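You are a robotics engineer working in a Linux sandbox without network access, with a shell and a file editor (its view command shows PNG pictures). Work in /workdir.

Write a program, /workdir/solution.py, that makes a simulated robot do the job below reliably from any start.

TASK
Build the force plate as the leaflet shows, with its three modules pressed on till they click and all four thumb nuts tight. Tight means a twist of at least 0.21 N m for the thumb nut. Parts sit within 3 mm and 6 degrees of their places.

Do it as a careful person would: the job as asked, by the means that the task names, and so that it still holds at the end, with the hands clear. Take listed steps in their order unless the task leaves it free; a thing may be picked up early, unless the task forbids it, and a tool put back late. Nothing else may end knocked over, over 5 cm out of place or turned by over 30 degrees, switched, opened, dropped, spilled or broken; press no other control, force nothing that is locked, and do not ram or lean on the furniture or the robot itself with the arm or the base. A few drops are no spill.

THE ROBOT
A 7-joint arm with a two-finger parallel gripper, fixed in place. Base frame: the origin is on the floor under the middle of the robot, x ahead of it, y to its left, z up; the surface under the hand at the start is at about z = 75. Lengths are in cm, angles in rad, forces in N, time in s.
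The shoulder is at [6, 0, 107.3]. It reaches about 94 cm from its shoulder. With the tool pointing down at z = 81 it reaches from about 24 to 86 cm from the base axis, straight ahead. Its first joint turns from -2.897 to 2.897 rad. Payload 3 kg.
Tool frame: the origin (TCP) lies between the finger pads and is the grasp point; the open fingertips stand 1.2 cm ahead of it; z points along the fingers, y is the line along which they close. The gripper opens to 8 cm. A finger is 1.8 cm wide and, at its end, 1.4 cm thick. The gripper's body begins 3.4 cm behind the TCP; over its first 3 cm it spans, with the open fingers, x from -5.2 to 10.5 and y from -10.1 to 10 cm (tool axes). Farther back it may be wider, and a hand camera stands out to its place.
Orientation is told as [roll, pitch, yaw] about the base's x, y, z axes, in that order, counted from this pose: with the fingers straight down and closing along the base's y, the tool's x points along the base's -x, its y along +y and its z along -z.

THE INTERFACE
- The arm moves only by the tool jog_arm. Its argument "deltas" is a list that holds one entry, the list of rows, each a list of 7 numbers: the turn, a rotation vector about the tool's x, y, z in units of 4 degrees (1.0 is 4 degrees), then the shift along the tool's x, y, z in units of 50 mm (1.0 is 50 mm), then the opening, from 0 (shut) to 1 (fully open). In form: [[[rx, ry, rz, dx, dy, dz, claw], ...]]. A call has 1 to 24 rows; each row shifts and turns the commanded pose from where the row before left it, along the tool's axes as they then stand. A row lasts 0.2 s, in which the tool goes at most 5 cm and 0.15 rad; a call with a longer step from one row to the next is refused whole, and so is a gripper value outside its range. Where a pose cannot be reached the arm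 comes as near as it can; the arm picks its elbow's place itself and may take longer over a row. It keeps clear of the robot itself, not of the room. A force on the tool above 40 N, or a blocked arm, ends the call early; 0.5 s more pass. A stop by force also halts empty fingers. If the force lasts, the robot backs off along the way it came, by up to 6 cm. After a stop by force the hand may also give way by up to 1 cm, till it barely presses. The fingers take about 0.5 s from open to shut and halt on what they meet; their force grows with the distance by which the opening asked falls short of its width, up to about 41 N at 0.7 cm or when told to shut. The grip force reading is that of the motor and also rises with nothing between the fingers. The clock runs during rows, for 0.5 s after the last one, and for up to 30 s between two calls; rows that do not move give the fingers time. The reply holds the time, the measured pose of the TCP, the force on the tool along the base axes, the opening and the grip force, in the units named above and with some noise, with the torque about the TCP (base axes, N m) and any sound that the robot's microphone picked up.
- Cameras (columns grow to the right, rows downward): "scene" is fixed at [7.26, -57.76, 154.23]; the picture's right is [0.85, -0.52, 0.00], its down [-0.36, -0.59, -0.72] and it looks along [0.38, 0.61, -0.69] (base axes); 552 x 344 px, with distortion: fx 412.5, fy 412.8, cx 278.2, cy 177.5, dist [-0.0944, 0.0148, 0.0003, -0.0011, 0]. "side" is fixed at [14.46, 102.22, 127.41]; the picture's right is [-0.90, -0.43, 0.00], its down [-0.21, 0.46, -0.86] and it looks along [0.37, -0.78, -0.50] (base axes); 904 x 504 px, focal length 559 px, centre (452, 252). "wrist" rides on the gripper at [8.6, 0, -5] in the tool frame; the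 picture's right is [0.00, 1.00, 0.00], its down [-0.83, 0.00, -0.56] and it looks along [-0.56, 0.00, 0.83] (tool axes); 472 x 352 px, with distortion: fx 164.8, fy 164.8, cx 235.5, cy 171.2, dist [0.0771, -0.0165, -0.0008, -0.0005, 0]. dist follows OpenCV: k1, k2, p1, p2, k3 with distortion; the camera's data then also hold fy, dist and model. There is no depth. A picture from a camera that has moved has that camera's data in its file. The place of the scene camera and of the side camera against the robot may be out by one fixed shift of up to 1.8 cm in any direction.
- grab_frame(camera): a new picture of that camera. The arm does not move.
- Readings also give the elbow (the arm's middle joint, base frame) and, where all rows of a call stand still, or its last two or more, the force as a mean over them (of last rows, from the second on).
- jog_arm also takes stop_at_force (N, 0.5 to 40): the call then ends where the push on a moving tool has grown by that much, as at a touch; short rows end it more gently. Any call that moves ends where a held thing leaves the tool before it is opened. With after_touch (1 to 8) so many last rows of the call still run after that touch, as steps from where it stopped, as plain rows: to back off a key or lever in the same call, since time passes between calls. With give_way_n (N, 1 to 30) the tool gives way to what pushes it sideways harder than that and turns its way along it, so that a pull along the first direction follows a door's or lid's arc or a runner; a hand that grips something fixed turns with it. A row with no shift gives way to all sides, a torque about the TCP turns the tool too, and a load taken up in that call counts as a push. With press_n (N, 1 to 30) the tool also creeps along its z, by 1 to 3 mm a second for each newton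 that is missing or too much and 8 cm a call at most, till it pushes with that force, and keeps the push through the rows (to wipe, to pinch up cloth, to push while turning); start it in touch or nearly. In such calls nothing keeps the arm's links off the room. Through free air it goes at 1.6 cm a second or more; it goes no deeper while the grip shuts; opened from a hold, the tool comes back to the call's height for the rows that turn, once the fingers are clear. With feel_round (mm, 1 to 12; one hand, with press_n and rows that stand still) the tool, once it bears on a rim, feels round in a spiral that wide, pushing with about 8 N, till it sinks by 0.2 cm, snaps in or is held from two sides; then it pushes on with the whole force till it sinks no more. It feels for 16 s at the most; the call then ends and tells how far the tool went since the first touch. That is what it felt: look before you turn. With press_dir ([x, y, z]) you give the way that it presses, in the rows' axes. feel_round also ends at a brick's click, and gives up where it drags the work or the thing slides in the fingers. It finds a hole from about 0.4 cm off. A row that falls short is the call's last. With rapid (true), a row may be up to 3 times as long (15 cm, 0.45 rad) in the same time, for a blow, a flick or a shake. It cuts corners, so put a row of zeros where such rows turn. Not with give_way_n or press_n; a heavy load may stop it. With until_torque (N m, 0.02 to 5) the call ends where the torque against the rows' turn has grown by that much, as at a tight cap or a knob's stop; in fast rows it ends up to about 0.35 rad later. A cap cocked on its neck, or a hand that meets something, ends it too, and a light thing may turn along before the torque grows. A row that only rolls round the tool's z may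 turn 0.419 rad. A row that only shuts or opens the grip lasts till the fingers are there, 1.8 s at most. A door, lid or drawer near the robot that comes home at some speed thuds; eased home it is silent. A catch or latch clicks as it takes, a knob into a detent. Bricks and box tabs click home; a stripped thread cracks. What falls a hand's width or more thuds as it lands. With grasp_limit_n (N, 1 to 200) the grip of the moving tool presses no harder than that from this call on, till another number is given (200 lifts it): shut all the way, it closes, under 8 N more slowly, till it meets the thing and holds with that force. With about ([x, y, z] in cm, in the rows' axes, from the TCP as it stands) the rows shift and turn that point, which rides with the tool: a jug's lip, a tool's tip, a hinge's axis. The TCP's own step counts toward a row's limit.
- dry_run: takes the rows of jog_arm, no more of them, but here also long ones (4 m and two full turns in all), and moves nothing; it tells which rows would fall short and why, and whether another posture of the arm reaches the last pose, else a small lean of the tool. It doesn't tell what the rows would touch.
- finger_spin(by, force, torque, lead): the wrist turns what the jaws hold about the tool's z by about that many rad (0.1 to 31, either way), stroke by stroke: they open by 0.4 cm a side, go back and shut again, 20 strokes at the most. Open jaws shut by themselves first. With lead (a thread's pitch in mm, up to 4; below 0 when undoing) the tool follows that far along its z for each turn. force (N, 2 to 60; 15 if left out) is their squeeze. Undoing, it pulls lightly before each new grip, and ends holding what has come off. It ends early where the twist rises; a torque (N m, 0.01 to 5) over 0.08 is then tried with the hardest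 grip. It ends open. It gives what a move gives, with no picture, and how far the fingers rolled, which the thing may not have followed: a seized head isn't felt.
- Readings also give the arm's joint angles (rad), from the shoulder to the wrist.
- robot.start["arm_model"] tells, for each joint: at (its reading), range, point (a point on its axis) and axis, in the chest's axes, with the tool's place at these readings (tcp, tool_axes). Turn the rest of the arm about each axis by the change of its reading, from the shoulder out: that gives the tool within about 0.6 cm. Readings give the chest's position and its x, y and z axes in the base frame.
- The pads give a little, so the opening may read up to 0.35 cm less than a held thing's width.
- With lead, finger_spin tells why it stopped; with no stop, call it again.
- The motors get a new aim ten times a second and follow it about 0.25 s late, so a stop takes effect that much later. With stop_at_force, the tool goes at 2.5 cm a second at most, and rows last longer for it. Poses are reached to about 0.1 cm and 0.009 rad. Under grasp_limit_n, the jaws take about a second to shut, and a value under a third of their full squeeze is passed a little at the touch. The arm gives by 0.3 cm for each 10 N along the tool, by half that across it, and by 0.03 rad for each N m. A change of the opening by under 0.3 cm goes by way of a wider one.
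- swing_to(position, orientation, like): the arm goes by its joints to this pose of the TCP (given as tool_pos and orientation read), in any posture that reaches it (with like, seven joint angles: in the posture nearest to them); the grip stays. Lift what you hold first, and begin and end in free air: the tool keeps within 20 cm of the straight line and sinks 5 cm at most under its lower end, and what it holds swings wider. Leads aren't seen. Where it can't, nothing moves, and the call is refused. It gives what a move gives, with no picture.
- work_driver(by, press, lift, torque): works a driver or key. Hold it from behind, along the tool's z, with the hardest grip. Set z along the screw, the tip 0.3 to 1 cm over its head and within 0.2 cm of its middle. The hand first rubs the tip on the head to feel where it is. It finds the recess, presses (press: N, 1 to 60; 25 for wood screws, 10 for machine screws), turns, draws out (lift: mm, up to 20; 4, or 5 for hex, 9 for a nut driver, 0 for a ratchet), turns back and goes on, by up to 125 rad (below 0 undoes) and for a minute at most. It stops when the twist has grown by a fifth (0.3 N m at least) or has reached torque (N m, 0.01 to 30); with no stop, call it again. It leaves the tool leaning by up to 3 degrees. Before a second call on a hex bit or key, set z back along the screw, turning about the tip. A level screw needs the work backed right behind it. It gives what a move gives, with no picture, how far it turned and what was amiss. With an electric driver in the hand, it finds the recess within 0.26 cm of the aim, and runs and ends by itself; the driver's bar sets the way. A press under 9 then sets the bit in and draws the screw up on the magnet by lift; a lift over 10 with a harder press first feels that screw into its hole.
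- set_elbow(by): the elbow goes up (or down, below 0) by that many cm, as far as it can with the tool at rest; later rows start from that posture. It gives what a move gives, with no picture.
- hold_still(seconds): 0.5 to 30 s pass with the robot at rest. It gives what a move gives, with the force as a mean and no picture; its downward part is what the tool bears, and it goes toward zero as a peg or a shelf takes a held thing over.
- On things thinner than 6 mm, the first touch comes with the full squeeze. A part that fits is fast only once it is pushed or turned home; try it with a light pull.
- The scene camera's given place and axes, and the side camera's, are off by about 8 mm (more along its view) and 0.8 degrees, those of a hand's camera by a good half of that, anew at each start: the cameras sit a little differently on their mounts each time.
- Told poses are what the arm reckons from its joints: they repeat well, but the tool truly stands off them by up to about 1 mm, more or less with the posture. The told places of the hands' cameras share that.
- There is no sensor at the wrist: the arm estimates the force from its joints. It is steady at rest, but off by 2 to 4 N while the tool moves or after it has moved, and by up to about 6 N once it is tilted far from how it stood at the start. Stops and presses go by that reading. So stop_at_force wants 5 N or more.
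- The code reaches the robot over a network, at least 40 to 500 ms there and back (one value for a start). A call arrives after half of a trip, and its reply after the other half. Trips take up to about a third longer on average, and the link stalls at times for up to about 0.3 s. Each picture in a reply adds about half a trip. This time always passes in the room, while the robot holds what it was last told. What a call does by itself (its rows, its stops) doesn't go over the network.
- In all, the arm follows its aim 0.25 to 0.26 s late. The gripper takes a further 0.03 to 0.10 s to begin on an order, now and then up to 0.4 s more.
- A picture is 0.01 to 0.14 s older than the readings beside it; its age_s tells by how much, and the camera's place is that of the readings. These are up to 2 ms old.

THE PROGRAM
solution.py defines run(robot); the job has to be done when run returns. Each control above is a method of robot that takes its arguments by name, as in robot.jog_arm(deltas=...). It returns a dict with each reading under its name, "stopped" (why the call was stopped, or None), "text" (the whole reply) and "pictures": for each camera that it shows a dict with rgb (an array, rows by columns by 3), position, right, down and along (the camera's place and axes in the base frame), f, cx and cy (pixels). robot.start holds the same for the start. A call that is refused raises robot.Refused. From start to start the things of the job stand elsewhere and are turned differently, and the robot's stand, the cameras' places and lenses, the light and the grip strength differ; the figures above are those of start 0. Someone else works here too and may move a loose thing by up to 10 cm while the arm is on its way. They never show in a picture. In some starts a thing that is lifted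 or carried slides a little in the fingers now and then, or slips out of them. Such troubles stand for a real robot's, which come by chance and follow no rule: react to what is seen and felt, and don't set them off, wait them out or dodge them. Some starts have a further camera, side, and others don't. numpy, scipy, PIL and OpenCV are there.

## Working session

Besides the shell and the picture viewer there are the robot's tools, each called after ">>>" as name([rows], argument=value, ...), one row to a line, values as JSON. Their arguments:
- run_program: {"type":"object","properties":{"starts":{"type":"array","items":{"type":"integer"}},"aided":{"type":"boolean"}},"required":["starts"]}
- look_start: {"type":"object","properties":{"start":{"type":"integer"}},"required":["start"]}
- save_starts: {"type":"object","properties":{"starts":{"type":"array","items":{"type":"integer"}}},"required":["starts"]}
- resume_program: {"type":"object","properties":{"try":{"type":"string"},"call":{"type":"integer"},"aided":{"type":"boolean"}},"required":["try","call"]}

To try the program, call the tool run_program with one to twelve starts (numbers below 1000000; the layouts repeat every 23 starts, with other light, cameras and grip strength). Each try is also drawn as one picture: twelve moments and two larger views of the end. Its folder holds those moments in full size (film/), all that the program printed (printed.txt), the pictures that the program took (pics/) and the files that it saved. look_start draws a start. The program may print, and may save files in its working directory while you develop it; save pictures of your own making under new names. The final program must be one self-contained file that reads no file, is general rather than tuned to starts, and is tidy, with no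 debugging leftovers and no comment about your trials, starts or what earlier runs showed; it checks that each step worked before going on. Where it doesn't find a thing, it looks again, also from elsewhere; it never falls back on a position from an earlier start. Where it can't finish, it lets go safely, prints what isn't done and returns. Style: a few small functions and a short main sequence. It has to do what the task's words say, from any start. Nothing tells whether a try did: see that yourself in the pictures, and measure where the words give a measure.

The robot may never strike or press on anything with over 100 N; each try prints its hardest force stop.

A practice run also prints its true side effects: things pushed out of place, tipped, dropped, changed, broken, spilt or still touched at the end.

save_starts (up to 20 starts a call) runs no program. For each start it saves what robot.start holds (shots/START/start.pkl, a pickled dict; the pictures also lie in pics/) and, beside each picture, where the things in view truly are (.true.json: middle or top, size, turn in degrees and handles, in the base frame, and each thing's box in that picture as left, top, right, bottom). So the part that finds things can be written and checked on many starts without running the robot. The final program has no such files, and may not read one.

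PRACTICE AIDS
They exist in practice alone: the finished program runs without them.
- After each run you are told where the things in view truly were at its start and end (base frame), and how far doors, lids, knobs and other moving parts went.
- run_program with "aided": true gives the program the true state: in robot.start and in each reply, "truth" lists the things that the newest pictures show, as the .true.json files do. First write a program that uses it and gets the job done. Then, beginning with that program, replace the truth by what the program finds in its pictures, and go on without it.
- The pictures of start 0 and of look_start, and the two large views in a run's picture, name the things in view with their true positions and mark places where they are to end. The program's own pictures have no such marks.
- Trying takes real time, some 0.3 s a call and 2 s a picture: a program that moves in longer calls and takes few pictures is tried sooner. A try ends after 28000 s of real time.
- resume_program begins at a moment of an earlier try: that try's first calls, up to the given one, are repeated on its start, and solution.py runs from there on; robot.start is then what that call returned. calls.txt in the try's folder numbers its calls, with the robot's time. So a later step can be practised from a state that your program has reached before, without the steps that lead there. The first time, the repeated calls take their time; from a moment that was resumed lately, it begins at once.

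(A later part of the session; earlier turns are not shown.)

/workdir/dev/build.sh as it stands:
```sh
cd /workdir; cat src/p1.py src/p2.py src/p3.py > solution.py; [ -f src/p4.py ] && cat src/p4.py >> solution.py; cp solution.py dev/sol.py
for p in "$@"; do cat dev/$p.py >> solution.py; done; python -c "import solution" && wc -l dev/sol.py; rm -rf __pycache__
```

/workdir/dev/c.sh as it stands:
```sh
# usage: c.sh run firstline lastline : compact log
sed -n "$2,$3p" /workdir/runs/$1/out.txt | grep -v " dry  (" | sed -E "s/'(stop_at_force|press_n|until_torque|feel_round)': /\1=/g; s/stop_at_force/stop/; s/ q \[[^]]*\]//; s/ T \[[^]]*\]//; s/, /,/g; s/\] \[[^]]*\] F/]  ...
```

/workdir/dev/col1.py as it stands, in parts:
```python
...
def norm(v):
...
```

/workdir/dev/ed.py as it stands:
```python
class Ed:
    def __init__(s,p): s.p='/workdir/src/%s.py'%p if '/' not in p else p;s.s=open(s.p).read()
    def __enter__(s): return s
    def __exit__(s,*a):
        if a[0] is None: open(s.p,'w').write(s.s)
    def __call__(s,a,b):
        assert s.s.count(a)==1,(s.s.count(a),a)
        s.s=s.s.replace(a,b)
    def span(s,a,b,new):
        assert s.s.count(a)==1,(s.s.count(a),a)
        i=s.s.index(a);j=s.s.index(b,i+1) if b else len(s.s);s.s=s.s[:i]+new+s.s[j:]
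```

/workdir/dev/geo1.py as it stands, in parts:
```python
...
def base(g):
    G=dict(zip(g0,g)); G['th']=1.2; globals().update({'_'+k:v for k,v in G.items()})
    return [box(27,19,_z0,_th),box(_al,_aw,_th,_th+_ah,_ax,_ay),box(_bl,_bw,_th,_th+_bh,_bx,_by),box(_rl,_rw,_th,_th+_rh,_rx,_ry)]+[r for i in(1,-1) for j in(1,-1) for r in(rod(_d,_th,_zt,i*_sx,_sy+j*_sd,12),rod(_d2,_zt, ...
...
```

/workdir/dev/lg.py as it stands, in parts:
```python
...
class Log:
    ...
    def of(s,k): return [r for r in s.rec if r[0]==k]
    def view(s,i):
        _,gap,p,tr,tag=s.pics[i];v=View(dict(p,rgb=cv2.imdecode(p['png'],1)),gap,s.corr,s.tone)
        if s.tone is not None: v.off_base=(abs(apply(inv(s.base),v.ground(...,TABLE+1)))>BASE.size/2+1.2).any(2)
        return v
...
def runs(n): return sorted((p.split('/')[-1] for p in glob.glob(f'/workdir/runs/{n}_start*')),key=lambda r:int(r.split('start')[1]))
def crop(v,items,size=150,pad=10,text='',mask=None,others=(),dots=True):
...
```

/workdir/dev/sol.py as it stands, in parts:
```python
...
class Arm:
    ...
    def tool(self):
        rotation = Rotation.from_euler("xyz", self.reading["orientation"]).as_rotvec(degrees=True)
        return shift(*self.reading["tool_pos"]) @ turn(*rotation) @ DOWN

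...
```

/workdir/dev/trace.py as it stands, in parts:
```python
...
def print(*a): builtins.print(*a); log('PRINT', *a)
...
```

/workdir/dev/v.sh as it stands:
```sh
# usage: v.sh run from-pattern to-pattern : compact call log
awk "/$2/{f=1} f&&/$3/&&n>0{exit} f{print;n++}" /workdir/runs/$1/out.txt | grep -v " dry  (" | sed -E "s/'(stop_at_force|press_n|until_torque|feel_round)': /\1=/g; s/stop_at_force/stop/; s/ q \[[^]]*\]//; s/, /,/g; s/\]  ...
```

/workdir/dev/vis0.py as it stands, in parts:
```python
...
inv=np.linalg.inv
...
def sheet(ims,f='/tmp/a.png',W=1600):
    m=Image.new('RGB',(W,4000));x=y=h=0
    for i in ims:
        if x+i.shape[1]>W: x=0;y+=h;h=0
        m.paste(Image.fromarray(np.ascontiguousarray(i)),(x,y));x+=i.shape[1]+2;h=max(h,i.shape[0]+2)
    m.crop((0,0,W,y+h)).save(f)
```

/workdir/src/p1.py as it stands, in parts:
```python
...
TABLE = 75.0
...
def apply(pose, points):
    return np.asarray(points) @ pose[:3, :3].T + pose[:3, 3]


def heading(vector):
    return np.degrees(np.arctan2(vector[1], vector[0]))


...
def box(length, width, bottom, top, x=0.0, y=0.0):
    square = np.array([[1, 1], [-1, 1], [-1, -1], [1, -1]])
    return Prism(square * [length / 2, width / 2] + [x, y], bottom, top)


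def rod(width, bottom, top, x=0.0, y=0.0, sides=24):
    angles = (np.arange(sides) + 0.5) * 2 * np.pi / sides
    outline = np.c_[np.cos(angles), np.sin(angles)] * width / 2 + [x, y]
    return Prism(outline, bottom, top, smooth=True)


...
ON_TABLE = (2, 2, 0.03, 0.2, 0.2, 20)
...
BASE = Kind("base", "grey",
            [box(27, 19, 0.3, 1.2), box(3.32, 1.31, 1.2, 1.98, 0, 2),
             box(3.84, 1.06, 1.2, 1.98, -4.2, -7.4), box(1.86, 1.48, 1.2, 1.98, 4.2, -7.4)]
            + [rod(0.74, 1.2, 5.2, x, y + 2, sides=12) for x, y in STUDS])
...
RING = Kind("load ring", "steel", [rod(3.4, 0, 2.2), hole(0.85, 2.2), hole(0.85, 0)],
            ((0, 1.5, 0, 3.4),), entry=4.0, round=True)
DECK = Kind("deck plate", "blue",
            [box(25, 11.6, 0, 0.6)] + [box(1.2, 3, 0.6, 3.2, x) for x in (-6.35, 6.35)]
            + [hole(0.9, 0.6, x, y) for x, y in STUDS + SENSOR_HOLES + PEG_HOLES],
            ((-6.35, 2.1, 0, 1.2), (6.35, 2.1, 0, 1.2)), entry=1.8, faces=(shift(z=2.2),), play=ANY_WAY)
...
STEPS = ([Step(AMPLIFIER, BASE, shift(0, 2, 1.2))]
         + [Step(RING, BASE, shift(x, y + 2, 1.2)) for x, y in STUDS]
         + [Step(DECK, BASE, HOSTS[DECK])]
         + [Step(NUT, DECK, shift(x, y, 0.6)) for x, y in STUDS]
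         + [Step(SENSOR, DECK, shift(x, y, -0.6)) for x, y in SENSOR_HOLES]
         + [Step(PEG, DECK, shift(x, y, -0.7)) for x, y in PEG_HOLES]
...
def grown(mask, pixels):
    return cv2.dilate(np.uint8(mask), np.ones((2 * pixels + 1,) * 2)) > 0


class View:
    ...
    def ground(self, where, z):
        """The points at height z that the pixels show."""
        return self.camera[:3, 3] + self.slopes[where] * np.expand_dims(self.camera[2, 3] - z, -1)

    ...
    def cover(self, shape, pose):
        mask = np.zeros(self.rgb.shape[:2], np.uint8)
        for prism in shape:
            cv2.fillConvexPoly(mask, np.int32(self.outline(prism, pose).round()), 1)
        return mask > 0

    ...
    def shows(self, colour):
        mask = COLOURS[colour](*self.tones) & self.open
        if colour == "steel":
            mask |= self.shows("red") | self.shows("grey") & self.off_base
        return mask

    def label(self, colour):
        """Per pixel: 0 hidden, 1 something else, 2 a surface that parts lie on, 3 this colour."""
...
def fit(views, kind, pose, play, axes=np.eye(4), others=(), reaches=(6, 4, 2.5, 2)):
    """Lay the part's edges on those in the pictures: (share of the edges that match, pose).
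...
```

```bash
cd /workdir && bash dev/v.sh 018_start41 "^MOUNT 5" "^MOUNT 6" | cut -c1-200
```

```text
MOUNT 5 deck plate t 284.3 real 394 call 193
EXAMINE deck plate [14.  69.2 76.6] real 395
 #195 20  290.0 [9.93,70.45,88.23] F [2.0,-1.5,0.0] T [0.12,0.36,0.27] g 7.95 0.0   
  ident [(0.5,[14.0,68.6,76.5])]
FOUND deck plate [14.01,68.58,76.22] [-2.7,-0.3,89.1]
APPROACH 5 deck plate t 290.0 real 400 call 196
PLAN deck plate 39 cost 0.0 [82.8,62.7,78.3,96.3,0.0,-0.3] open 2.8 
 #198 8  292.8 [13.84,62.31,82.8] F [0.0,-0.9,1.0] T [0.13,0.19,0.18] g 2.78 0.0   
PLAN deck plate 31 cost 0.0 [83.0,63.6,78.9,95.0,-0.4,4.8] open 2.8 
 #201 5  295.1 [13.8,63.14,83.38] F [0.0,-0.9,-0.3] T [0.0,0.2,0.04] g 2.78 0.1   
 #203 10 {stop=10} 298.1 [13.79,63.11,78.91] F [-2.0,-0.5,-0.7] T [0.02,-0.18,0.12] g 2.78 0.0   
  short 0.02
 #204 1  299.1 [13.79,63.09,78.87] F [-2.0,-1.0,-1.5] T [-0.01,-0.07,0.11] g 1.19 41.3   
 #205 5  300.7 [13.75,63.1,83.92] F [0.0,0.0,-6.0] T [-0.38,0.23,0.04] g 1.19 41.3   
PUT_IN 5 deck plate t 300.7 real 412 call 205
 #207 24  306.2 [39.44,35.85,86.67] F [-0.7,0.4,-5.0] T [-0.47,0.12,-0.02] g 1.19 40.8   
 #208 3  307.4 [40.51,32.93,84.82] F [-0.5,-0.3,-5.4] T [-0.18,0.0,-0.07] g 1.19 40.5   
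HELD deck plate sup 0.88 0.88 move [-0.08,-0.03,-0.03] [-0.11,0.08,0.28]
HOST base [0.87,0.82] [-0.06,-0.04,0.02,-0.85,-0.29,0.04]
 #210 2  309.9 [40.66,32.9,83.02] F [0.7,-0.1,-5.2] T [-0.32,0.18,0.08] g 1.19 41.4   
HELD deck plate sup 0.88 0.88 move [-0.0,0.0,0.0] [0.01,-0.01,-0.0]
HOST base [0.57,0.59] [-0.11,0.11,-0.0,-0.02,0.0,-0.58]
 #212 1  311.9 [40.64,32.97,82.59] F [-1.5,0.0,-5.0] T [-0.42,-0.06,-0.05] g 1.19 41.3   
 #213 8 {stop=7} 313.2 [40.65,32.92,82.32] F [0.2,-0.3,-5.8] T [-0.28,0.24,0.07] g 1.19 40.7 stopped in row 3: FORCE  
  short 1.85
 #214 4 {press_n=9} 314.6 [40.67,32.9,81.93] F [-1.8,-5.0,1.3] T [0.19,-0.28,0.2] g 1.19 41.6   
 #215 1  315.4 [40.67,32.88,82.0] F [-2.4,-3.8,-3.7] T [0.1,-0.18,0.2] g 1.19 40.5   
 #216 4 {press_n=10,feel_round=4} 318.1 [40.56,32.77,81.29] F [-0.2,-0.3,-5.7] T [-0.23,0.06,0.05] g 1.19 41.0 stopped in row 4: it sank and bears again,or is held from two sides {'went': [-0.14,-0.12
 #217 24 {press_n=8} 323.5 [40.51,32.86,80.68] F [-2.8,2.1,3.4] T [-0.97,-0.1,0.21] g 1.22 40.7   
 #218 1  324.3 [40.53,32.81,80.71] F [-3.5,2.3,-1.9] T [-0.54,-0.1,0.32] g 1.22 40.9   
WORKED deck plate 0.21 [-0.06,0.15,-0.24,3.38,-1.14,-0.01]
 #219 1  326.3 [40.54,32.76,80.73] F [-2.0,0.7,-1.2] T [-0.1,-0.12,-0.03] g 2.09 0.0   
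 #220 3  327.5 [40.54,32.73,85.63] F [-2.6,0.9,0.2] T [-0.2,-0.22,-0.17] g 2.09 0.0   
HOST base [0.79,0.68] [0.11,-0.1,-0.02,-0.03,0.04,0.57]
PROUD deck plate 0.36 [0.58,0.87,0.52]
PRINT deck plate: it stands proud of its seat; trying again
PUT_BACK 5  t 327.5 real 472 call 221
 #222 2  328.9 [40.58,32.69,88.98] F [-0.4,-0.3,-1.2] T [0.07,0.05,0.09] g 2.09 0.1   
EXAMINE deck plate [40.5 32.7 85.6] real 473
 #224 6  330.9 [36.96,34.07,88.26] F [0.9,-0.6,-1.2] T [0.06,0.21,0.13] g 8.0 0.0   
  ident [(0.91,[42.4,38.9,79.0])]
 #227 4  332.7 [38.79,40.28,88.28] F [0.9,0.1,1.7] T [-0.01,0.45,0.07] g 8.0 0.1   
  ident [(0.85,[42.4,38.9,79.1])]
 #230 24  338.6 [38.68,41.75,89.0] F [-0.4,0.0,-1.4] T [-0.03,0.02,-0.06] g 8.0 0.1   
 #231 6  340.4 [38.63,42.18,84.89] F [-1.3,-0.5,-1.0] T [0.14,-0.09,-0.1] g 8.0 0.1   
 #234 13  343.9 [38.58,35.67,84.79] F [-0.5,-0.4,-1.0] T [0.0,0.16,0.07] g 8.0 0.0   
 #237 17  348.2 [46.21,35.74,84.89] F [0.3,-0.5,1.8] T [0.01,0.32,0.17] g 8.0 0.0   
 #240 13  352.1 [46.25,42.14,84.86] F [-0.2,0.6,0.1] T [0.06,0.02,-0.1] g 8.0 0.0   
STUDY deck plate 5 score 0.87 [42.43,38.93,78.77] [0.1,1.5,-108.1] low 2.22
FOUND deck plate [42.43,38.93,78.77] [0.1,1.5,-108.1]
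APPROACH 5 deck plate t 352.1 real 499 call 241
PLAN deck plate 42 cost 0.0 [49.5,59.1,81.0,112.4,0.6,-1.4] open 2.8 
 #243 10  360.0 [44.4,44.86,85.55] F [-1.2,0.6,-1.2] T [-0.03,-0.14,0.12] g 2.81 0.0   
 #245 10 {stop=10} 363.0 [44.41,44.9,81.04] F [-1.4,0.7,0.5] T [-0.11,-0.06,0.01] g 2.81 0.0   
  short 0.05
 #246 1  364.0 [44.41,44.9,81.05] F [-1.5,1.0,0.1] T [0.1,-0.25,-0.03] g 1.19 40.5   
 #247 5  365.6 [44.42,44.93,86.04] F [0.1,1.1,-6.2] T [0.2,0.0,-0.01] g 1.19 40.9   
PUT_IN 5 deck plate t 365.6 real 512 call 247
 #249 2  366.7 [44.41,45.06,84.9] F [-1.7,1.0,-4.6] T [0.21,-0.23,-0.03] g 1.19 41.3   
HELD deck plate sup 0.83 0.83 move [-0.02,-0.01,-0.04] [-0.07,0.13,-0.18]
HOST base [0.88,0.88] [0.02,0.03,-0.01,-0.24,-0.05,0.16]
 #251 2  368.9 [44.44,44.97,83.04] F [0.2,0.1,-4.9] T [0.25,0.0,0.1] g 1.19 41.2   
HELD deck plate sup 0.83 0.83 move [-0.0,-0.0,-0.0] [-0.0,0.03,-0.01]
HOST base [0.7,0.68] [0.01,-0.04,-0.01,-0.08,-0.01,-0.23]
 #253 1  371.0 [44.35,45.05,82.64] F [-0.6,0.3,-5.4] T [0.24,-0.25,0.02] g 1.19 41.0   
 #254 8 {stop=7} 373.2 [44.45,44.99,81.19] F [-1.2,-1.6,-4.5] T [0.38,-0.19,0.09] g 1.19 40.5 stopped in row 8: FORCE  
  short 0.68
 #255 4 {press_n=9} 374.6 [44.46,45.01,81.07] F [-2.0,-1.1,3.2] T [0.48,-0.26,0.12] g 1.19 40.7   
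 #256 1  375.3 [44.47,45.01,81.09] F [-0.6,1.5,0.9] T [0.43,-0.28,0.1] g 1.19 41.4   
 #257 4 {press_n=10,feel_round=4} 378.6 [44.3,45.11,80.56] F [-0.1,-0.8,-1.4] T [0.49,0.03,-0.04] g 1.19 41.1 stopped in row 4: it sank and bears again,or is held from two sides {'went': [-0.16,0.12,-
 #258 24 {press_n=8} 384.0 [44.3,45.12,80.55] F [-1.6,-1.1,2.6] T [0.4,-0.04,0.14] g 1.19 41.4   
 #259 1  384.8 [44.3,45.12,80.57] F [-0.7,-0.3,-2.5] T [0.41,-0.14,0.08] g 1.19 40.6   
WORKED deck plate 0.04 [-0.15,-0.12,-0.06,-0.98,0.23,-0.42]
 #260 1  385.8 [44.31,45.11,80.47] F [-1.5,-0.1,0.1] T [-0.02,-0.12,0.06] g 2.09 0.1   
 #261 3  387.0 [44.34,45.13,85.5] F [0.0,0.0,-0.8] T [0.02,0.21,-0.03] g 2.09 0.1   
HOST base [0.71,0.79] [0.06,0.32,0.15,-0.04,0.1,0.19]
 #264 16  391.3 [40.21,34.56,86.82] F [-2.0,0.2,0.4] T [-0.08,0.04,0.18] g 8.0 0.0   
HOST base [0.93,0.91] [-0.07,-0.32,-0.04,0.1,0.05,0.03]
PROUD deck plate 0.14 [0.94,0.93,0.65]
```

```bash
cd /workdir && grep -n "left the\|limit" runs/018_start13/out.txt | cut -c1-250; n=$(grep -n "limit" runs/018_start13/out.txt | head -1 | cut -d: -f1); bash dev/c.sh 018_start13 $((n-28)) $((n+6)); cat dev/t15.py; cat dev/vis0.py | grep -A14 "def sheet"
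```

```text
274: #184 2  252.9 [56.57, 35.27, 80.66] [0.012, -0.173, 2.299] F [0.6, -0.2, -4.8] T [-0.07, 0.02, 0.24] g 0.76 43.3 q [0.3, 1.9, 0.0, 0.6, -1.8] stopped in row 2: the force on the tool passed its limit at 40 N (the readings are from after the stop)
278: #186 3  255.3 [56.77, 35.22, 83.61] [0.016, -0.215, 2.274] F [1.6, -1.5, -1.7] T [0.08, 0.29, 0.15] g 0.0 33.3 q [0.3, 1.9, 0.0, 0.7, -1.8] stopped in row 3: the held thing left the tool  (4.2s)
FOUND load ring [86.04,-0.77,75.0] [0.0,-0.0,0.0]
APPROACH 4 load ring t 216.7 real 275 call 166
PLAN load ring 72 cost [-0.6,80.0,76.6,-14.4,-2.5,-9.7] open 5.0 
 #168 22 [86.06,-0.76,81.09] F [1.2,-0.7,-0.5] g 4.97 0.1 
P47 
 #170 9 {stop=10} [86.08,-0.8,76.76] F [0.5,-1.2,-0.6] g 4.97 0.0 
 short 0.01
 #171 1 [86.07,-0.81,76.75] F [1.1,-1.2,-1.2] g 3.35 43.0 
 #172 5 [86.07,-0.78,81.71] F [0.3,0.8,-1.6] g 3.35 42.6 
PUT_IN 4 load ring t 228.7 real 286 call 172
 #174 24 [72.26,22.84,84.47] F [1.2,0.0,-1.4] g 3.35 42.7 
 #175 15 [56.78,35.48,84.3] F [0.1,-1.5,-0.6] g 3.35 43.0 
P48 
HELD load ring sup 0.92 0.92 move [0.03,-0.01,0.0] [0.09,-0.01,0.0]
HOST base [0.95,0.94] [0.04,-0.06,0.02,-0.05,-0.06,-0.02]
 #177 2 [56.64,35.58,82.57] F [1.2,-1.1,-1.5] g 3.35 43.9 
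P49 
HELD load ring sup 0.85 0.86 move [-0.02,-0.01,0.0] [0.36,-0.29,-0.06]
HOST base [0.94,0.94] [0.03,0.01,0.05,0.1,0.01,-0.09]
 #179 1 [56.72,35.47,82.29] F [1.4,-0.5,0.2] g 3.35 42.6 
 #180 15 {stop=7} [56.73,35.52,80.16] F [-0.9,-1.3,2.0] g 0.76 43.1 @ 9: FORCE 
 short 2.25
 #181 4 {press_n=9} [56.73,35.52,80.16] F [-1.6,0.0,7.0] g 0.76 43.3 
 #182 1 [56.73,35.52,80.16] F [0.7,1.0,1.2] g 0.76 43.2 
 #183 4 {press_n=10,feel_round=4} [56.73,35.52,80.15] F [1.2,-0.6,0.8] g 0.76 42.8 @ 4: SANK {'went': [0.0,0.0,-0.01]} 
WORKED load ring 2.24 [-0.39,-0.05,-2.21,-0.13,-0.09,-0.45]
 #184 2 [56.57,35.27,80.66] F [0.6,-0.2,-4.8] g 0.76 43.3 @ 2: the force on the tool passed its limit at 40 N (the readings are from after the stop) 
P50 
HELD load ring sup 0.4 0.6 move [0.12,0.05,0.78] [-0.14,2.74,-0.0]
HOST base [0.85,0.86] [0.06,-0.17,0.0,-0.1,-0.02,-0.64]
 #186 3 [56.77,35.22,83.61] F [1.6,-1.5,-1.7] g 0.0 33.3 @ 3: the held thing left the tool 
PRINT load ring: it slipped out of the fingers; trying again
PUT_BACK 4 t 255.3 real 340 call 186
from lg import *
ims=[]
for run in runs(sys.argv[1]):
    L=None;state=0;n=-1
    for l in open(f'../runs/{run}/out.txt'):
        if ' PIC ' in l: n=int(l.split()[2])
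        if 'slipped' in l or 'nut: it is not seen' in l: state=1;why=l.split()[-7][:4] if 'slipped' in l else 'fell'
        if state and l.startswith('EXAMINE'): p=np.array([float(a) for a in re.search(r'\[(.*)\]',l)[1].split()])
        if state and l.startswith('FOUND'):
            L=L or Log(run);v=L.view(n);m=re.search(r'\[(.*?)\]',l);state=0
            q=np.array([float(a) for a in m[1].split(',')]) if m else np.r_[p[:2],75]
            ims.append(crop(v,[(RING,shift(*q))],size=200,pad=22 if m else 130,dots=False,text='%s/%d %s d%.0f'%(run[9:],n,why,norm((p-q)[:2]))))
            if m: ims.append(crop(L.view(n+1),[(RING,shift(*q))],size=200,pad=22,dots=False))
sheet(ims)
def sheet(ims,f='/tmp/a.png',W=1600):
    m=Image.new('RGB',(W,4000));x=y=h=0
    for i in ims:
        if x+i.shape[1]>W: x=0;y+=h;h=0
        m.paste(Image.fromarray(np.ascontiguousarray(i)),(x,y));x+=i.shape[1]+2;h=max(h,i.shape[0]+2)
    m.crop((0,0,W,y+h)).save(f)
```

```bash
cd /workdir/dev && cat > t23.py <<'E'
from lg import *
# rings standing on the base: how do they look in views from 20+ cm
ims=[]
for run in runs('016')+runs('018'):
    L=Log(run);st=L.of('state')
    idx=[i for i,p in enumerate(L.pics) if p[4] in('load ring','deck plate','scan')]
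    first=[r[1] for r in L.of('held') if r[2]=='load ring']
    deck=[r[1] for r in L.of('held') if r[2]=='deck plate']
    if len(first)<3: continue
    T=L.base@STEPS[1].seat;best=[]
    for i in range(first[2],(deck or [len(L.pics)])[0]):
        p=L.pics[i][2];d=np.array(p['position'])-T[:3,3]
        if d[2]>15 and np.dot(-d,p['along'])/norm(d)>.75: best.append((norm(d),i))
    if not best: print(run,'none');continue
    v=L.view(min(best)[1]);s,T=fit([v],RING,T,ON_TABLE)
    top=v.cover([rod(2.9,2.2,2.2)],T)&~grown(v.cover([rod(1,2.2,4)],T),1)
    ar=v.cover([rod(7,0,0)],T)&~grown(v.cover([rod(3.4,0,2.2),rod(1,2.2,4)],T),2)&v.cover([box(26,18,1.2,1.2)],L.base)
    t=np.dstack(v.tones)
    print(run,round(min(best)[0]),'top',np.median(t[top],0).round(2),'base',np.median(t[ar],0).round(2),np.percentile(t[ar],[10,90],axis=0).round(2).tolist())
    ims+=[crop(v,[(RING,T)],size=190,pad=20,dots=False,text=run),crop(v,[(RING,T)],size=190,pad=20,mask=v.label('steel')/3,dots=False)]
sheet(ims)
E
rm -f /tmp/a.png; OMP_NUM_THREADS=1 python t23.py
```

```text
016_start1 none
016_start26 none
016_start28 none
016_start29 none
016_start30 none
016_start31 none
016_start35 none
016_start37 none
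016_start39 none
016_start40 none
016_start46 25 top [-0.29  0.    0.09] base [-0.63 -0.05  0.18] [[-0.79, -0.07, 0.16], [-0.54, -0.04, 0.19]]
018_start13 16 top [-0.22 -0.05  0.16] base [-0.57 -0.07  0.19] [[-0.75, -0.08, 0.17], [-0.48, -0.04, 0.2]]
018_start15 21 top [-0.19  0.02  0.09] base [-0.57 -0.04  0.17] [[-0.73, -0.06, 0.14], [-0.49, -0.02, 0.19]]
018_start41 none
```

```bash
cd /workdir/dev && cat > t23.py <<'E'
from lg import *
ims=[]
for run in runs('013')+runs('016')+runs('018'):
    L=Log(run)
    first=[r[1] for r in L.of('held') if r[2]=='load ring']
    deck=[r[1] for r in L.of('held') if r[2]=='deck plate']
    if len(first)<3: continue
    T=L.base@STEPS[1].seat;best=[]
    for i in range(first[2]-1,(deck or [len(L.pics)])[0]):
        p=L.pics[i][2];d=np.array(p['position'])-T[:3,3]
        if np.dot(-d,p['along'])/norm(d)>.7: best.append((-d[2]/norm(d)-.03*d[2],i))
    if not best: print(run,'none');continue
    v=L.view(min(best)[1]);s,T=fit([v],RING,T,ON_TABLE)
    top=v.cover([rod(2.9,2.2,2.2)],T)&~grown(v.cover([rod(1,2.2,4)],T),1)&v.open
    ar=v.cover([rod(7,0,0)],T)&~grown(v.cover([rod(3.4,0,2.2),rod(1,2.2,4)],T),2)&v.cover([box(26,18,1.2,1.2)],L.base)&v.open
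    t=np.dstack(v.tones)
    if not top.any(): continue
    print(run,'top',np.median(t[top],0).round(2),'base',np.median(t[ar],0).round(2),np.percentile(t[ar],[95],axis=0).round(2).tolist())
    ims+=[crop(v,[(RING,T)],size=155,pad=20,dots=False,text=run),crop(v,[(RING,T)],size=155,pad=20,mask=v.label('steel')/3,dots=False)]
sheet(ims)
E
rm -f /tmp/a.png; OMP_NUM_THREADS=1 python t23.py
```

```text
016_start1 top [0.18 0.06 0.03] base [-0.57 -0.04  0.17] [[-0.45, -0.01, 0.19]]
016_start26 top [-0.22  0.03  0.06] base [-0.56 -0.03  0.16] [[-0.45, 0.01, 0.18]]
016_start28 top [0.19 0.05 0.04] base [-0.59 -0.04  0.15] [[-0.43, -0.03, 0.17]]
016_start29 top [ 0.37  0.11 -0.04] base [-0.55 -0.03  0.15] [[-0.42, 0.0, 0.19]]
016_start30 top [-0.54  0.01  0.06] base [-0.66 -0.07  0.17] [[-0.02, -0.03, 0.2]]
016_start31 top [0.28 0.07 0.03] base [-0.33 -0.02  0.16] [[-0.15, -0.0, 0.18]]
016_start35 top [0.15 0.04 0.06] base [-0.56 -0.04  0.15] [[-0.4, -0.02, 0.17]]
016_start37 top [-0.18  0.06 -0.  ] base [-0.63 -0.05  0.17] [[-0.52, -0.01, 0.19]]
016_start39 top [-0.11  0.05  0.04] base [-0.65 -0.04  0.16] [[-0.47, -0.01, 0.17]]
016_start40 top [0.23 0.07 0.03] base [-0.56 -0.04  0.17] [[-0.41, -0.02, 0.2]]
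016_start46 top [-0.29  0.    0.09] base [-0.63 -0.05  0.18] [[-0.53, -0.03, 0.19]]
018_start13 top [-0.13 -0.02  0.12] base [-0.58 -0.05  0.18] [[-0.48, -0.04, 0.2]]
018_start15 top [ 0.19  0.09 -0.01] base [-0.53 -0.01  0.15] [[-0.43, 0.01, 0.17]]
018_start41 top [-0.18  0.05  0.06] base [-0.52 -0.08  0.21] [[-0.39, -0.02, 0.24]]
```

View /tmp/a.png

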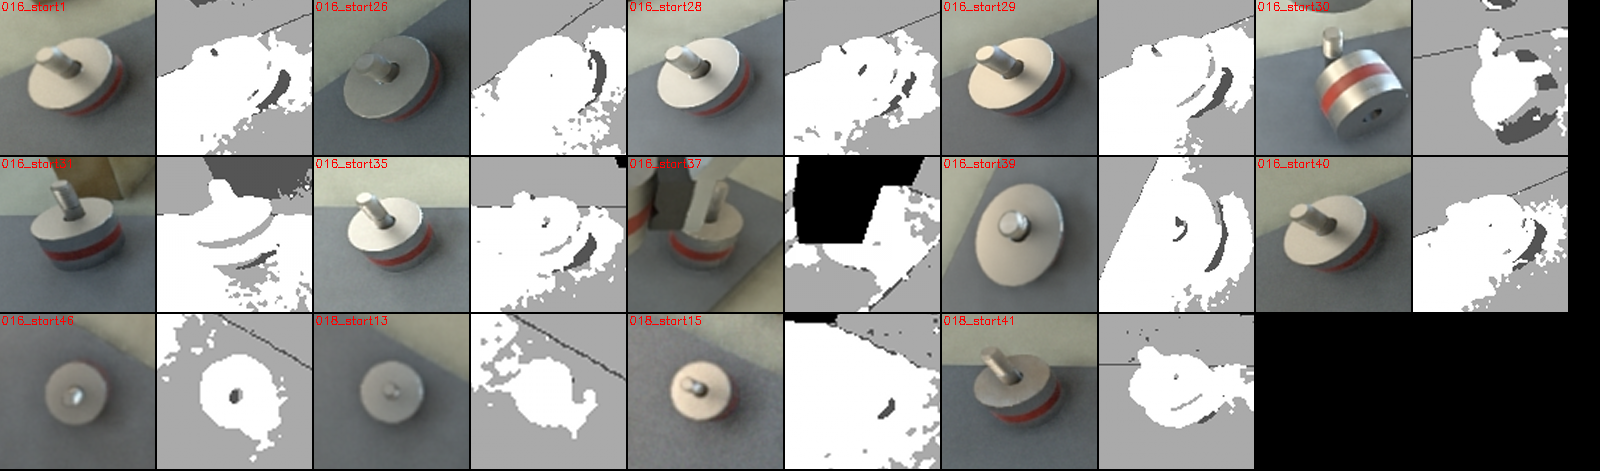

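```bash
cd /workdir/dev && python - <<'E'
from ed import Ed
with Ed('p1') as e:
    e('''        if colour == "steel":
            mask |= self.shows("red") | self.shows("grey") & self.off_base
        return mask
''','''        if colour == "steel":
            mask = self.shows("red") | (mask | self.shows("grey")) & ~self.bare_base()
        return mask

    def bare_base(self):
        """Where the base shows. Steel is brighter than it, or less blue."""
        v, _, b = self.tones
        plate = self.shows("grey") & self.over_base
        if not plate.any():
            return plate
        return self.over_base & (v < np.percentile(v[plate], 70) + 0.2) & (b > np.median(b[plate]) - 0.06)
''')
    e("        self.off_base = False       # where the picture is known not to show the base\n","        self.over_base = True       # where the picture may show the base\n")
with Ed('p3') as e:
    e("view.off_base = (abs(apply(inv(self.base), view.ground(..., TABLE + 1))) > BASE.size / 2 + 1.2).any(2)","view.over_base = (abs(apply(inv(self.base), view.ground(..., TABLE + 1))) < BASE.size / 2 + 1.2).all(2)")
with Ed('/workdir/dev/lg.py') as e:
    e("v.off_base=(abs(apply(inv(s.base),v.ground(...,TABLE+1)))>BASE.size/2+1.2).any(2)","v.over_base=(abs(apply(inv(s.base),v.ground(...,TABLE+1)))<BASE.size/2+1.2).all(2)")
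E
bash build.sh trace; rm -f /tmp/a.png; OMP_NUM_THREADS=1 python t23.py >/dev/null
```

```text
1438 dev/sol.py
```

View /tmp/a.png

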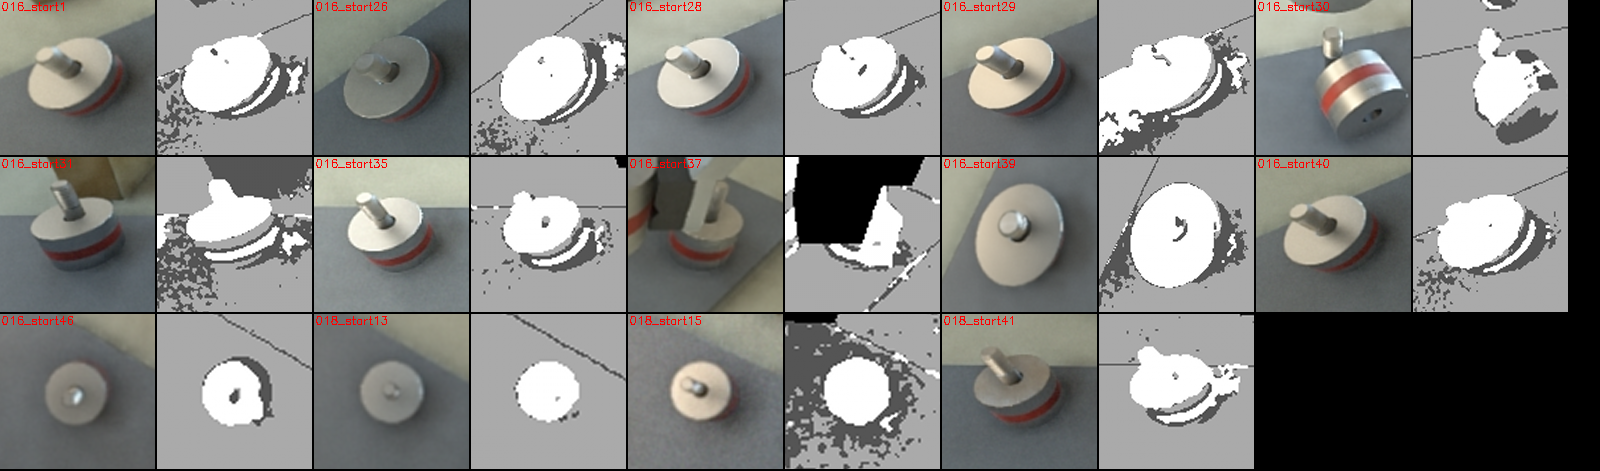

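```bash
cd /workdir && cat runs/01[678]_*/out.txt | grep -E "^PROUD" | sed -E 's/ \[.*//' | awk '{k=$2" "$3; a[k]=a[k]" "$NF} END{for(k in a) print k, a[k]}'; cat runs/01[678]_*/out.txt | grep -E "^WORKED" | sed -E 's/ \[.*//' | awk '{k=$2" "$3; a[k]=a[k]" "$NF} END{for(k in a) print "W", k, a[k]}'; cat runs/01[678]_*/out.txt | grep -E "^STUDY"; grep -hE "^(HELD deck|WORKED deck)" -A1 runs/01[678]_*/out.txt | grep -E "HOST|WORKED" | cut -c1-120
```

```text
deck plate  0.08 0.02 -0.04 0.5 0.96 0.05 -0.02 0.41 0.41 0.41 0.38 0.08 0.0 -0.05 0.03 0.36 0.14
vibration sensor  None -0.43 0.15
fence peg  -0.11 -0.09 -0.15
thumb nut  0.65 -0.04 0.7 0.02 None None 0.69 -0.08 0.7 -0.02 None 0.83 -0.02 0.64 -0.14 0.74 -0.04 0.66 -0.39 0.77 None 0.7 -0.13 0.71 -0.1 None None None None None None 0.76 0.06 0.7 -0.04 None None 0.06 0.62 None None 0.8 0.7 -0.11 None None None None None -0.15 -0.39 0.67 -0.09 0.63 0.01 0.7 0.06 0.71 -0.06 0.61 -0.02 0.68 0.69
load ring  0.11 0.07 0.06 0.05 0.09 0.06 0.01 0.06 0.1 0.09 0.11 0.07 0.14 0.06 -0.0 0.07 0.03 0.01 -0.0 0.0 0.09 0.03 0.03 0.07 0.01 0.08 0.08 0.01 0.05 0.11 0.04 0.08 0.14 0.15 0.04 0.09 0.03 0.1 0.0 0.03 0.04 0.07 0.06 0.11 0.01 0.03 0.05 0.04 0.04 -0.01
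amplifier module  -0.3 -0.17 -0.29 -0.26 -0.08 -0.17 -0.22 -0.13 -0.1 -0.32 -0.21 -0.13 -0.18 -0.17
W deck plate  0.07 0.21 0.04
W thumb nut  0.04 0.03
W load ring  0.05 0.05 0.06 2.24 -0.03 -0.03 0.06 0.01 -0.05 0.04 0.05 -0.04
W amplifier module  -0.08 -0.16 -0.05
STUDY load ring 5 score 0.14 [58.57, 36.4, 73.8] [0.0, 0.0, 144.0] low -2.40
STUDY load ring 5 score 0.05 [63.78, 2.32, 76.58] [52.4, 90.0, 0.0] low -0.10
STUDY load ring 5 score 0.11 [63.49, 0.83, 74.29] [0.0, 32.7, 5.6] low -1.62
STUDY load ring 5 score 0.18 [44.43, 51.81, 75.39] [-35.3, 90.0, 0.0] low -2.50
STUDY load ring 5 score 0.26 [71.75, 32.31, 76.69] [128.6, 90.0, 0.0] low 0.00
STUDY load ring 5 score 0.69 [83.5, 7.4, 75.0] [0.0, 0.0, 152.9] low 0.00
STUDY load ring 5 score 0.52 [72.0, 31.75, 76.76] [153.7, 90.0, 0.0] low 0.07
STUDY load ring 5 score 0.70 [5.65, 54.39, 75.01] [0.0, 0.0, -30.5] low 0.01
STUDY deck plate 5 score 0.87 [42.43, 38.93, 78.77] [0.1, 1.5, -108.1] low 2.22
HOST base [0.75, 0.47] [-0.03, -0.05, -0.02, -0.19, -0.83, 0.31]
HOST base [0.81, 0.8] [-0.1, 0.02, -0.07, -0.49, -0.77, 0.46]
HOST base [0.74, 0.53] [0.2, -0.0, -0.01, 0.0, 0.01, -0.49]
HOST base [0.79, 0.77] [-0.13, 0.03, -0.05, -0.58, -0.67, 0.55]
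HOST base [0.82, 0.82] [0.04, -0.11, 0.01, -0.34, -0.4, 0.46]
HOST base [0.79, 0.74] [0.03, 0.0, 0.03, -0.2, -0.42, -0.05]
HOST base [0.81, 0.78] [0.0, -0.13, -0.01, -0.73, -0.87, 0.34]
HOST base [0.75, 0.5] [0.11, 0.04, 0.03, -0.05, -0.05, -0.21]
HOST base [0.79, 0.8] [-0.09, -0.05, -0.07, -0.72, -0.89, 0.71]
HOST base [0.57, 0.63] [0.11, 0.05, -0.02, -0.15, -0.27, -0.84]
HOST base [0.79, 0.8] [-0.1, 0.11, 0.0, -0.14, -0.21, -0.37]
HOST base [0.56, 0.69] [0.0, -0.0, 0.0, -0.0, -0.0, 0.0]
HOST base [0.89, 0.86] [0.01, -0.04, 0.04, 0.01, -0.17, 0.09]
HOST base [0.89, 0.89] [0.03, -0.0, 0.04, -0.0, 0.03, -0.1]
HOST base [0.68, 0.7] [0.02, -0.0, -0.08, -0.39, 0.39, -0.37]
HOST base [0.74, 0.6] [-0.01, -0.03, 0.01, 0.03, -0.0, 0.7]
HOST base [0.87, 0.85] [-0.02, 0.01, -0.0, -0.02, -0.0, 0.05]
HOST base [0.71, 0.76] [-0.04, -0.03, -0.01, -0.08, -0.0, -0.2]
HOST base [0.85, 0.85] [-0.02, -0.09, -0.0, -0.04, -0.0, 0.06]
HOST base [0.86, 0.85] [-0.0, 0.08, -0.01, -0.11, -0.01, -0.04]
HOST base [0.88, 0.8] [0.3, -0.27, 0.42, 0.01, 0.01, -0.14]
HOST base [0.88, 0.85] [-0.2, 0.22, 0.04, 0.0, 0.03, -0.33]
HOST base [0.84, 0.83] [-0.15, -0.02, -0.01, -0.5, -0.64, 0.1]
HOST base [0.78, 0.69] [0.01, 0.0, 0.03, -0.52, -0.66, -0.01]
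HOST base [0.69, 0.68] [0.03, -0.0, -0.02, -0.13, -0.19, 0.63]
HOST base [0.8, 0.74] [0.01, 0.08, -0.0, -0.12, -0.57, -0.69]
WORKED deck plate 0.07 [0.09, -0.03, -0.11, 0.01, 0.13, -0.12]
HOST base [0.87, 0.82] [-0.06, -0.04, 0.02, -0.85, -0.29, 0.04]
HOST base [0.57, 0.59] [-0.11, 0.11, -0.0, -0.02, 0.0, -0.58]
WORKED deck plate 0.21 [-0.06, 0.15, -0.24, 3.38, -1.14, -0.01]
HOST base [0.88, 0.88] [0.02, 0.03, -0.01, -0.24, -0.05, 0.16]
HOST base [0.7, 0.68] [0.01, -0.04, -0.01, -0.08, -0.01, -0.23]
WORKED deck plate 0.04 [-0.15, -0.12, -0.06, -0.98, 0.23, -0.42]
```

```bash
cd /workdir/dev && cat > t24.py <<'E'
from lg import *
ims=[]
for run in ['016_start1','016_start26','016_start29','016_start35','018_start15','018_start41']:
    L=Log(run)
    H=[r for r in L.of('held') if r[2]=='deck plate'][:1]
    for r in H:
        v=L.view(r[1]);h=[h for h in L.of('host') if h[1]==r[1]][0];prev=[h for h in L.of('host') if h[1]<r[1]][-1][3]
        oth=[(s.kind,h[3]@s.seat) for s in STEPS[:5]]
        ims.append(crop(v,[(BASE,h[3])],size=520,pad=0,others=oth+[(DECK,v.tool@r[4])],text=run))
sheet(ims)
E
rm -f /tmp/a.png; OMP_NUM_THREADS=1 python t24.py
```

```text
(no output)
```

View /tmp/a.png

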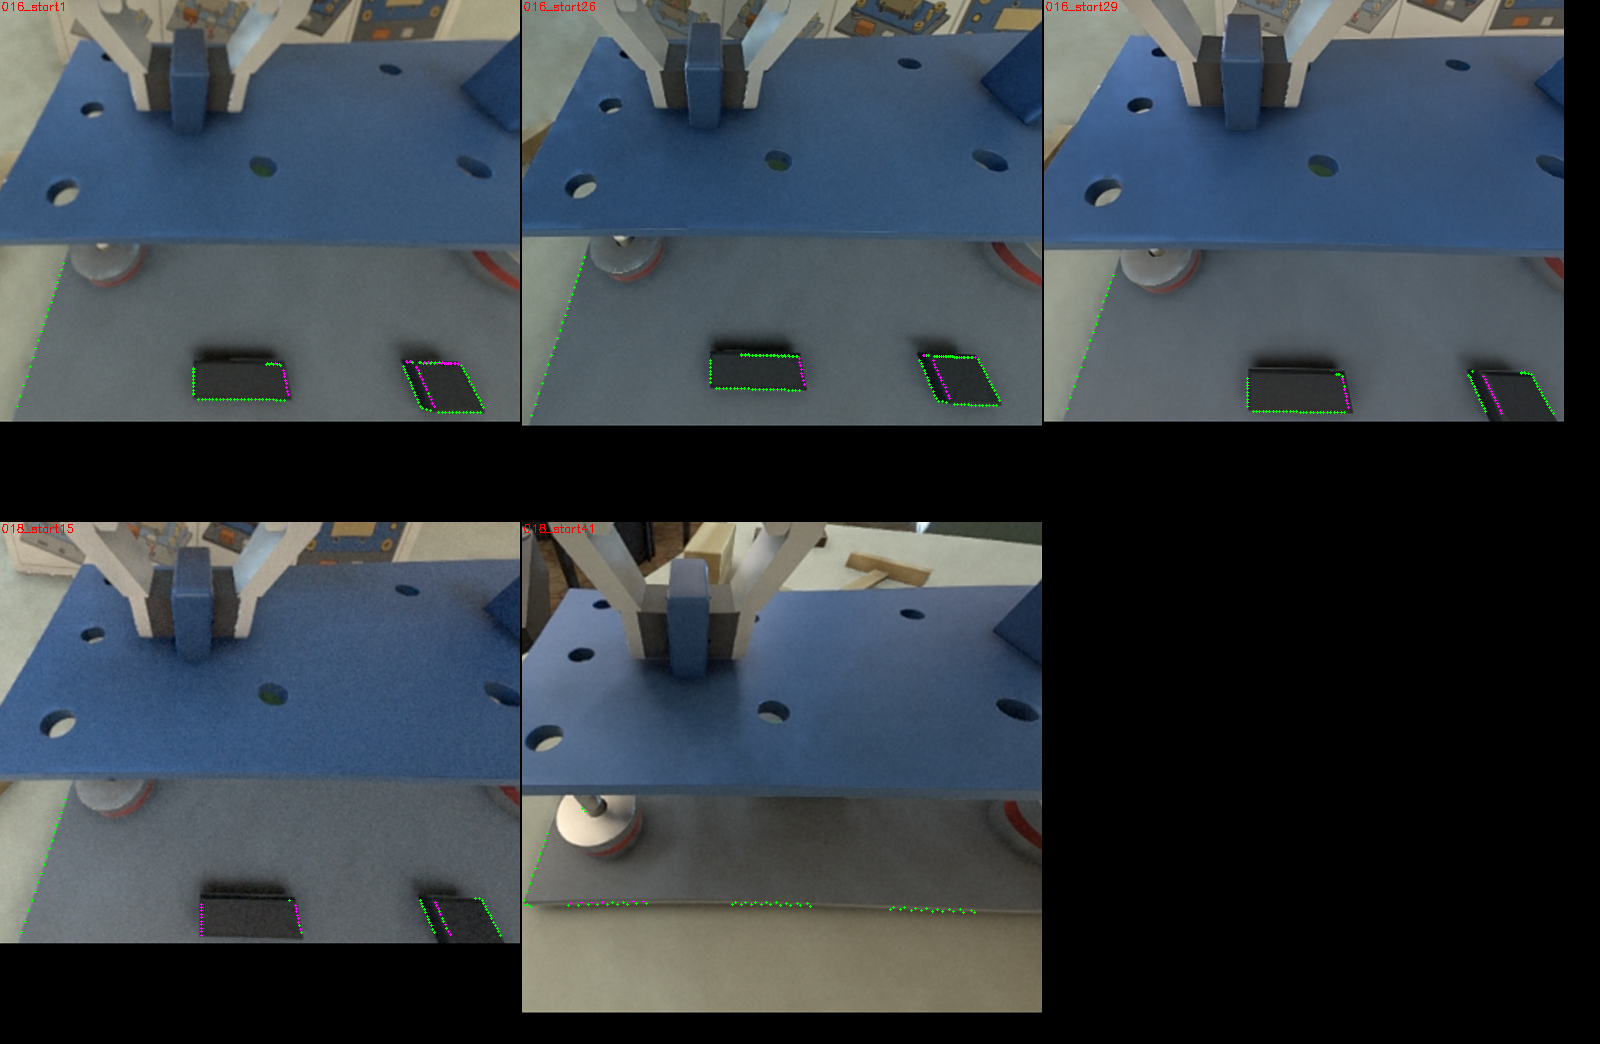

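```bash
cd /workdir/dev && cat > t25.py <<'E'
from lg import *
for run in runs('016')+runs('018'):
    L=Log(run)
    tr=[(i,t) for i,p in enumerate(L.pics) if p[3] for t in (p[3] if isinstance(p[3],list) else sum(p[3].values(),[])) if 'base' in str(t)[:60]]
    if not tr: print(run,'no truth');continue
    if run=='016_start1': print(tr[0])
    out=[];last=None
    for i,t in tr:
        k=str({a:b for a,b in t.items() if a not in('name','box','size','box_px','size_cm')})
        k=re.sub(r"'\w+': ",'',k)[:45]
        if k!=last: out.append('%d%s'%(i,k));last=k
    print(run,'est',L.base[:2,3].round(2),round(heading(L.base[:,0]),2),out[:3],out[-1],len(out))
E
OMP_NUM_THREADS=1 python t25.py
```

```text
016_start1 no truth
016_start26 no truth
016_start28 no truth
016_start29 no truth
016_start30 no truth
016_start31 no truth
016_start32 no truth
016_start35 no truth
016_start37 no truth
016_start39 no truth
016_start40 no truth
016_start46 no truth
018_start13 no truth
018_start15 no truth
018_start41 no truth
```

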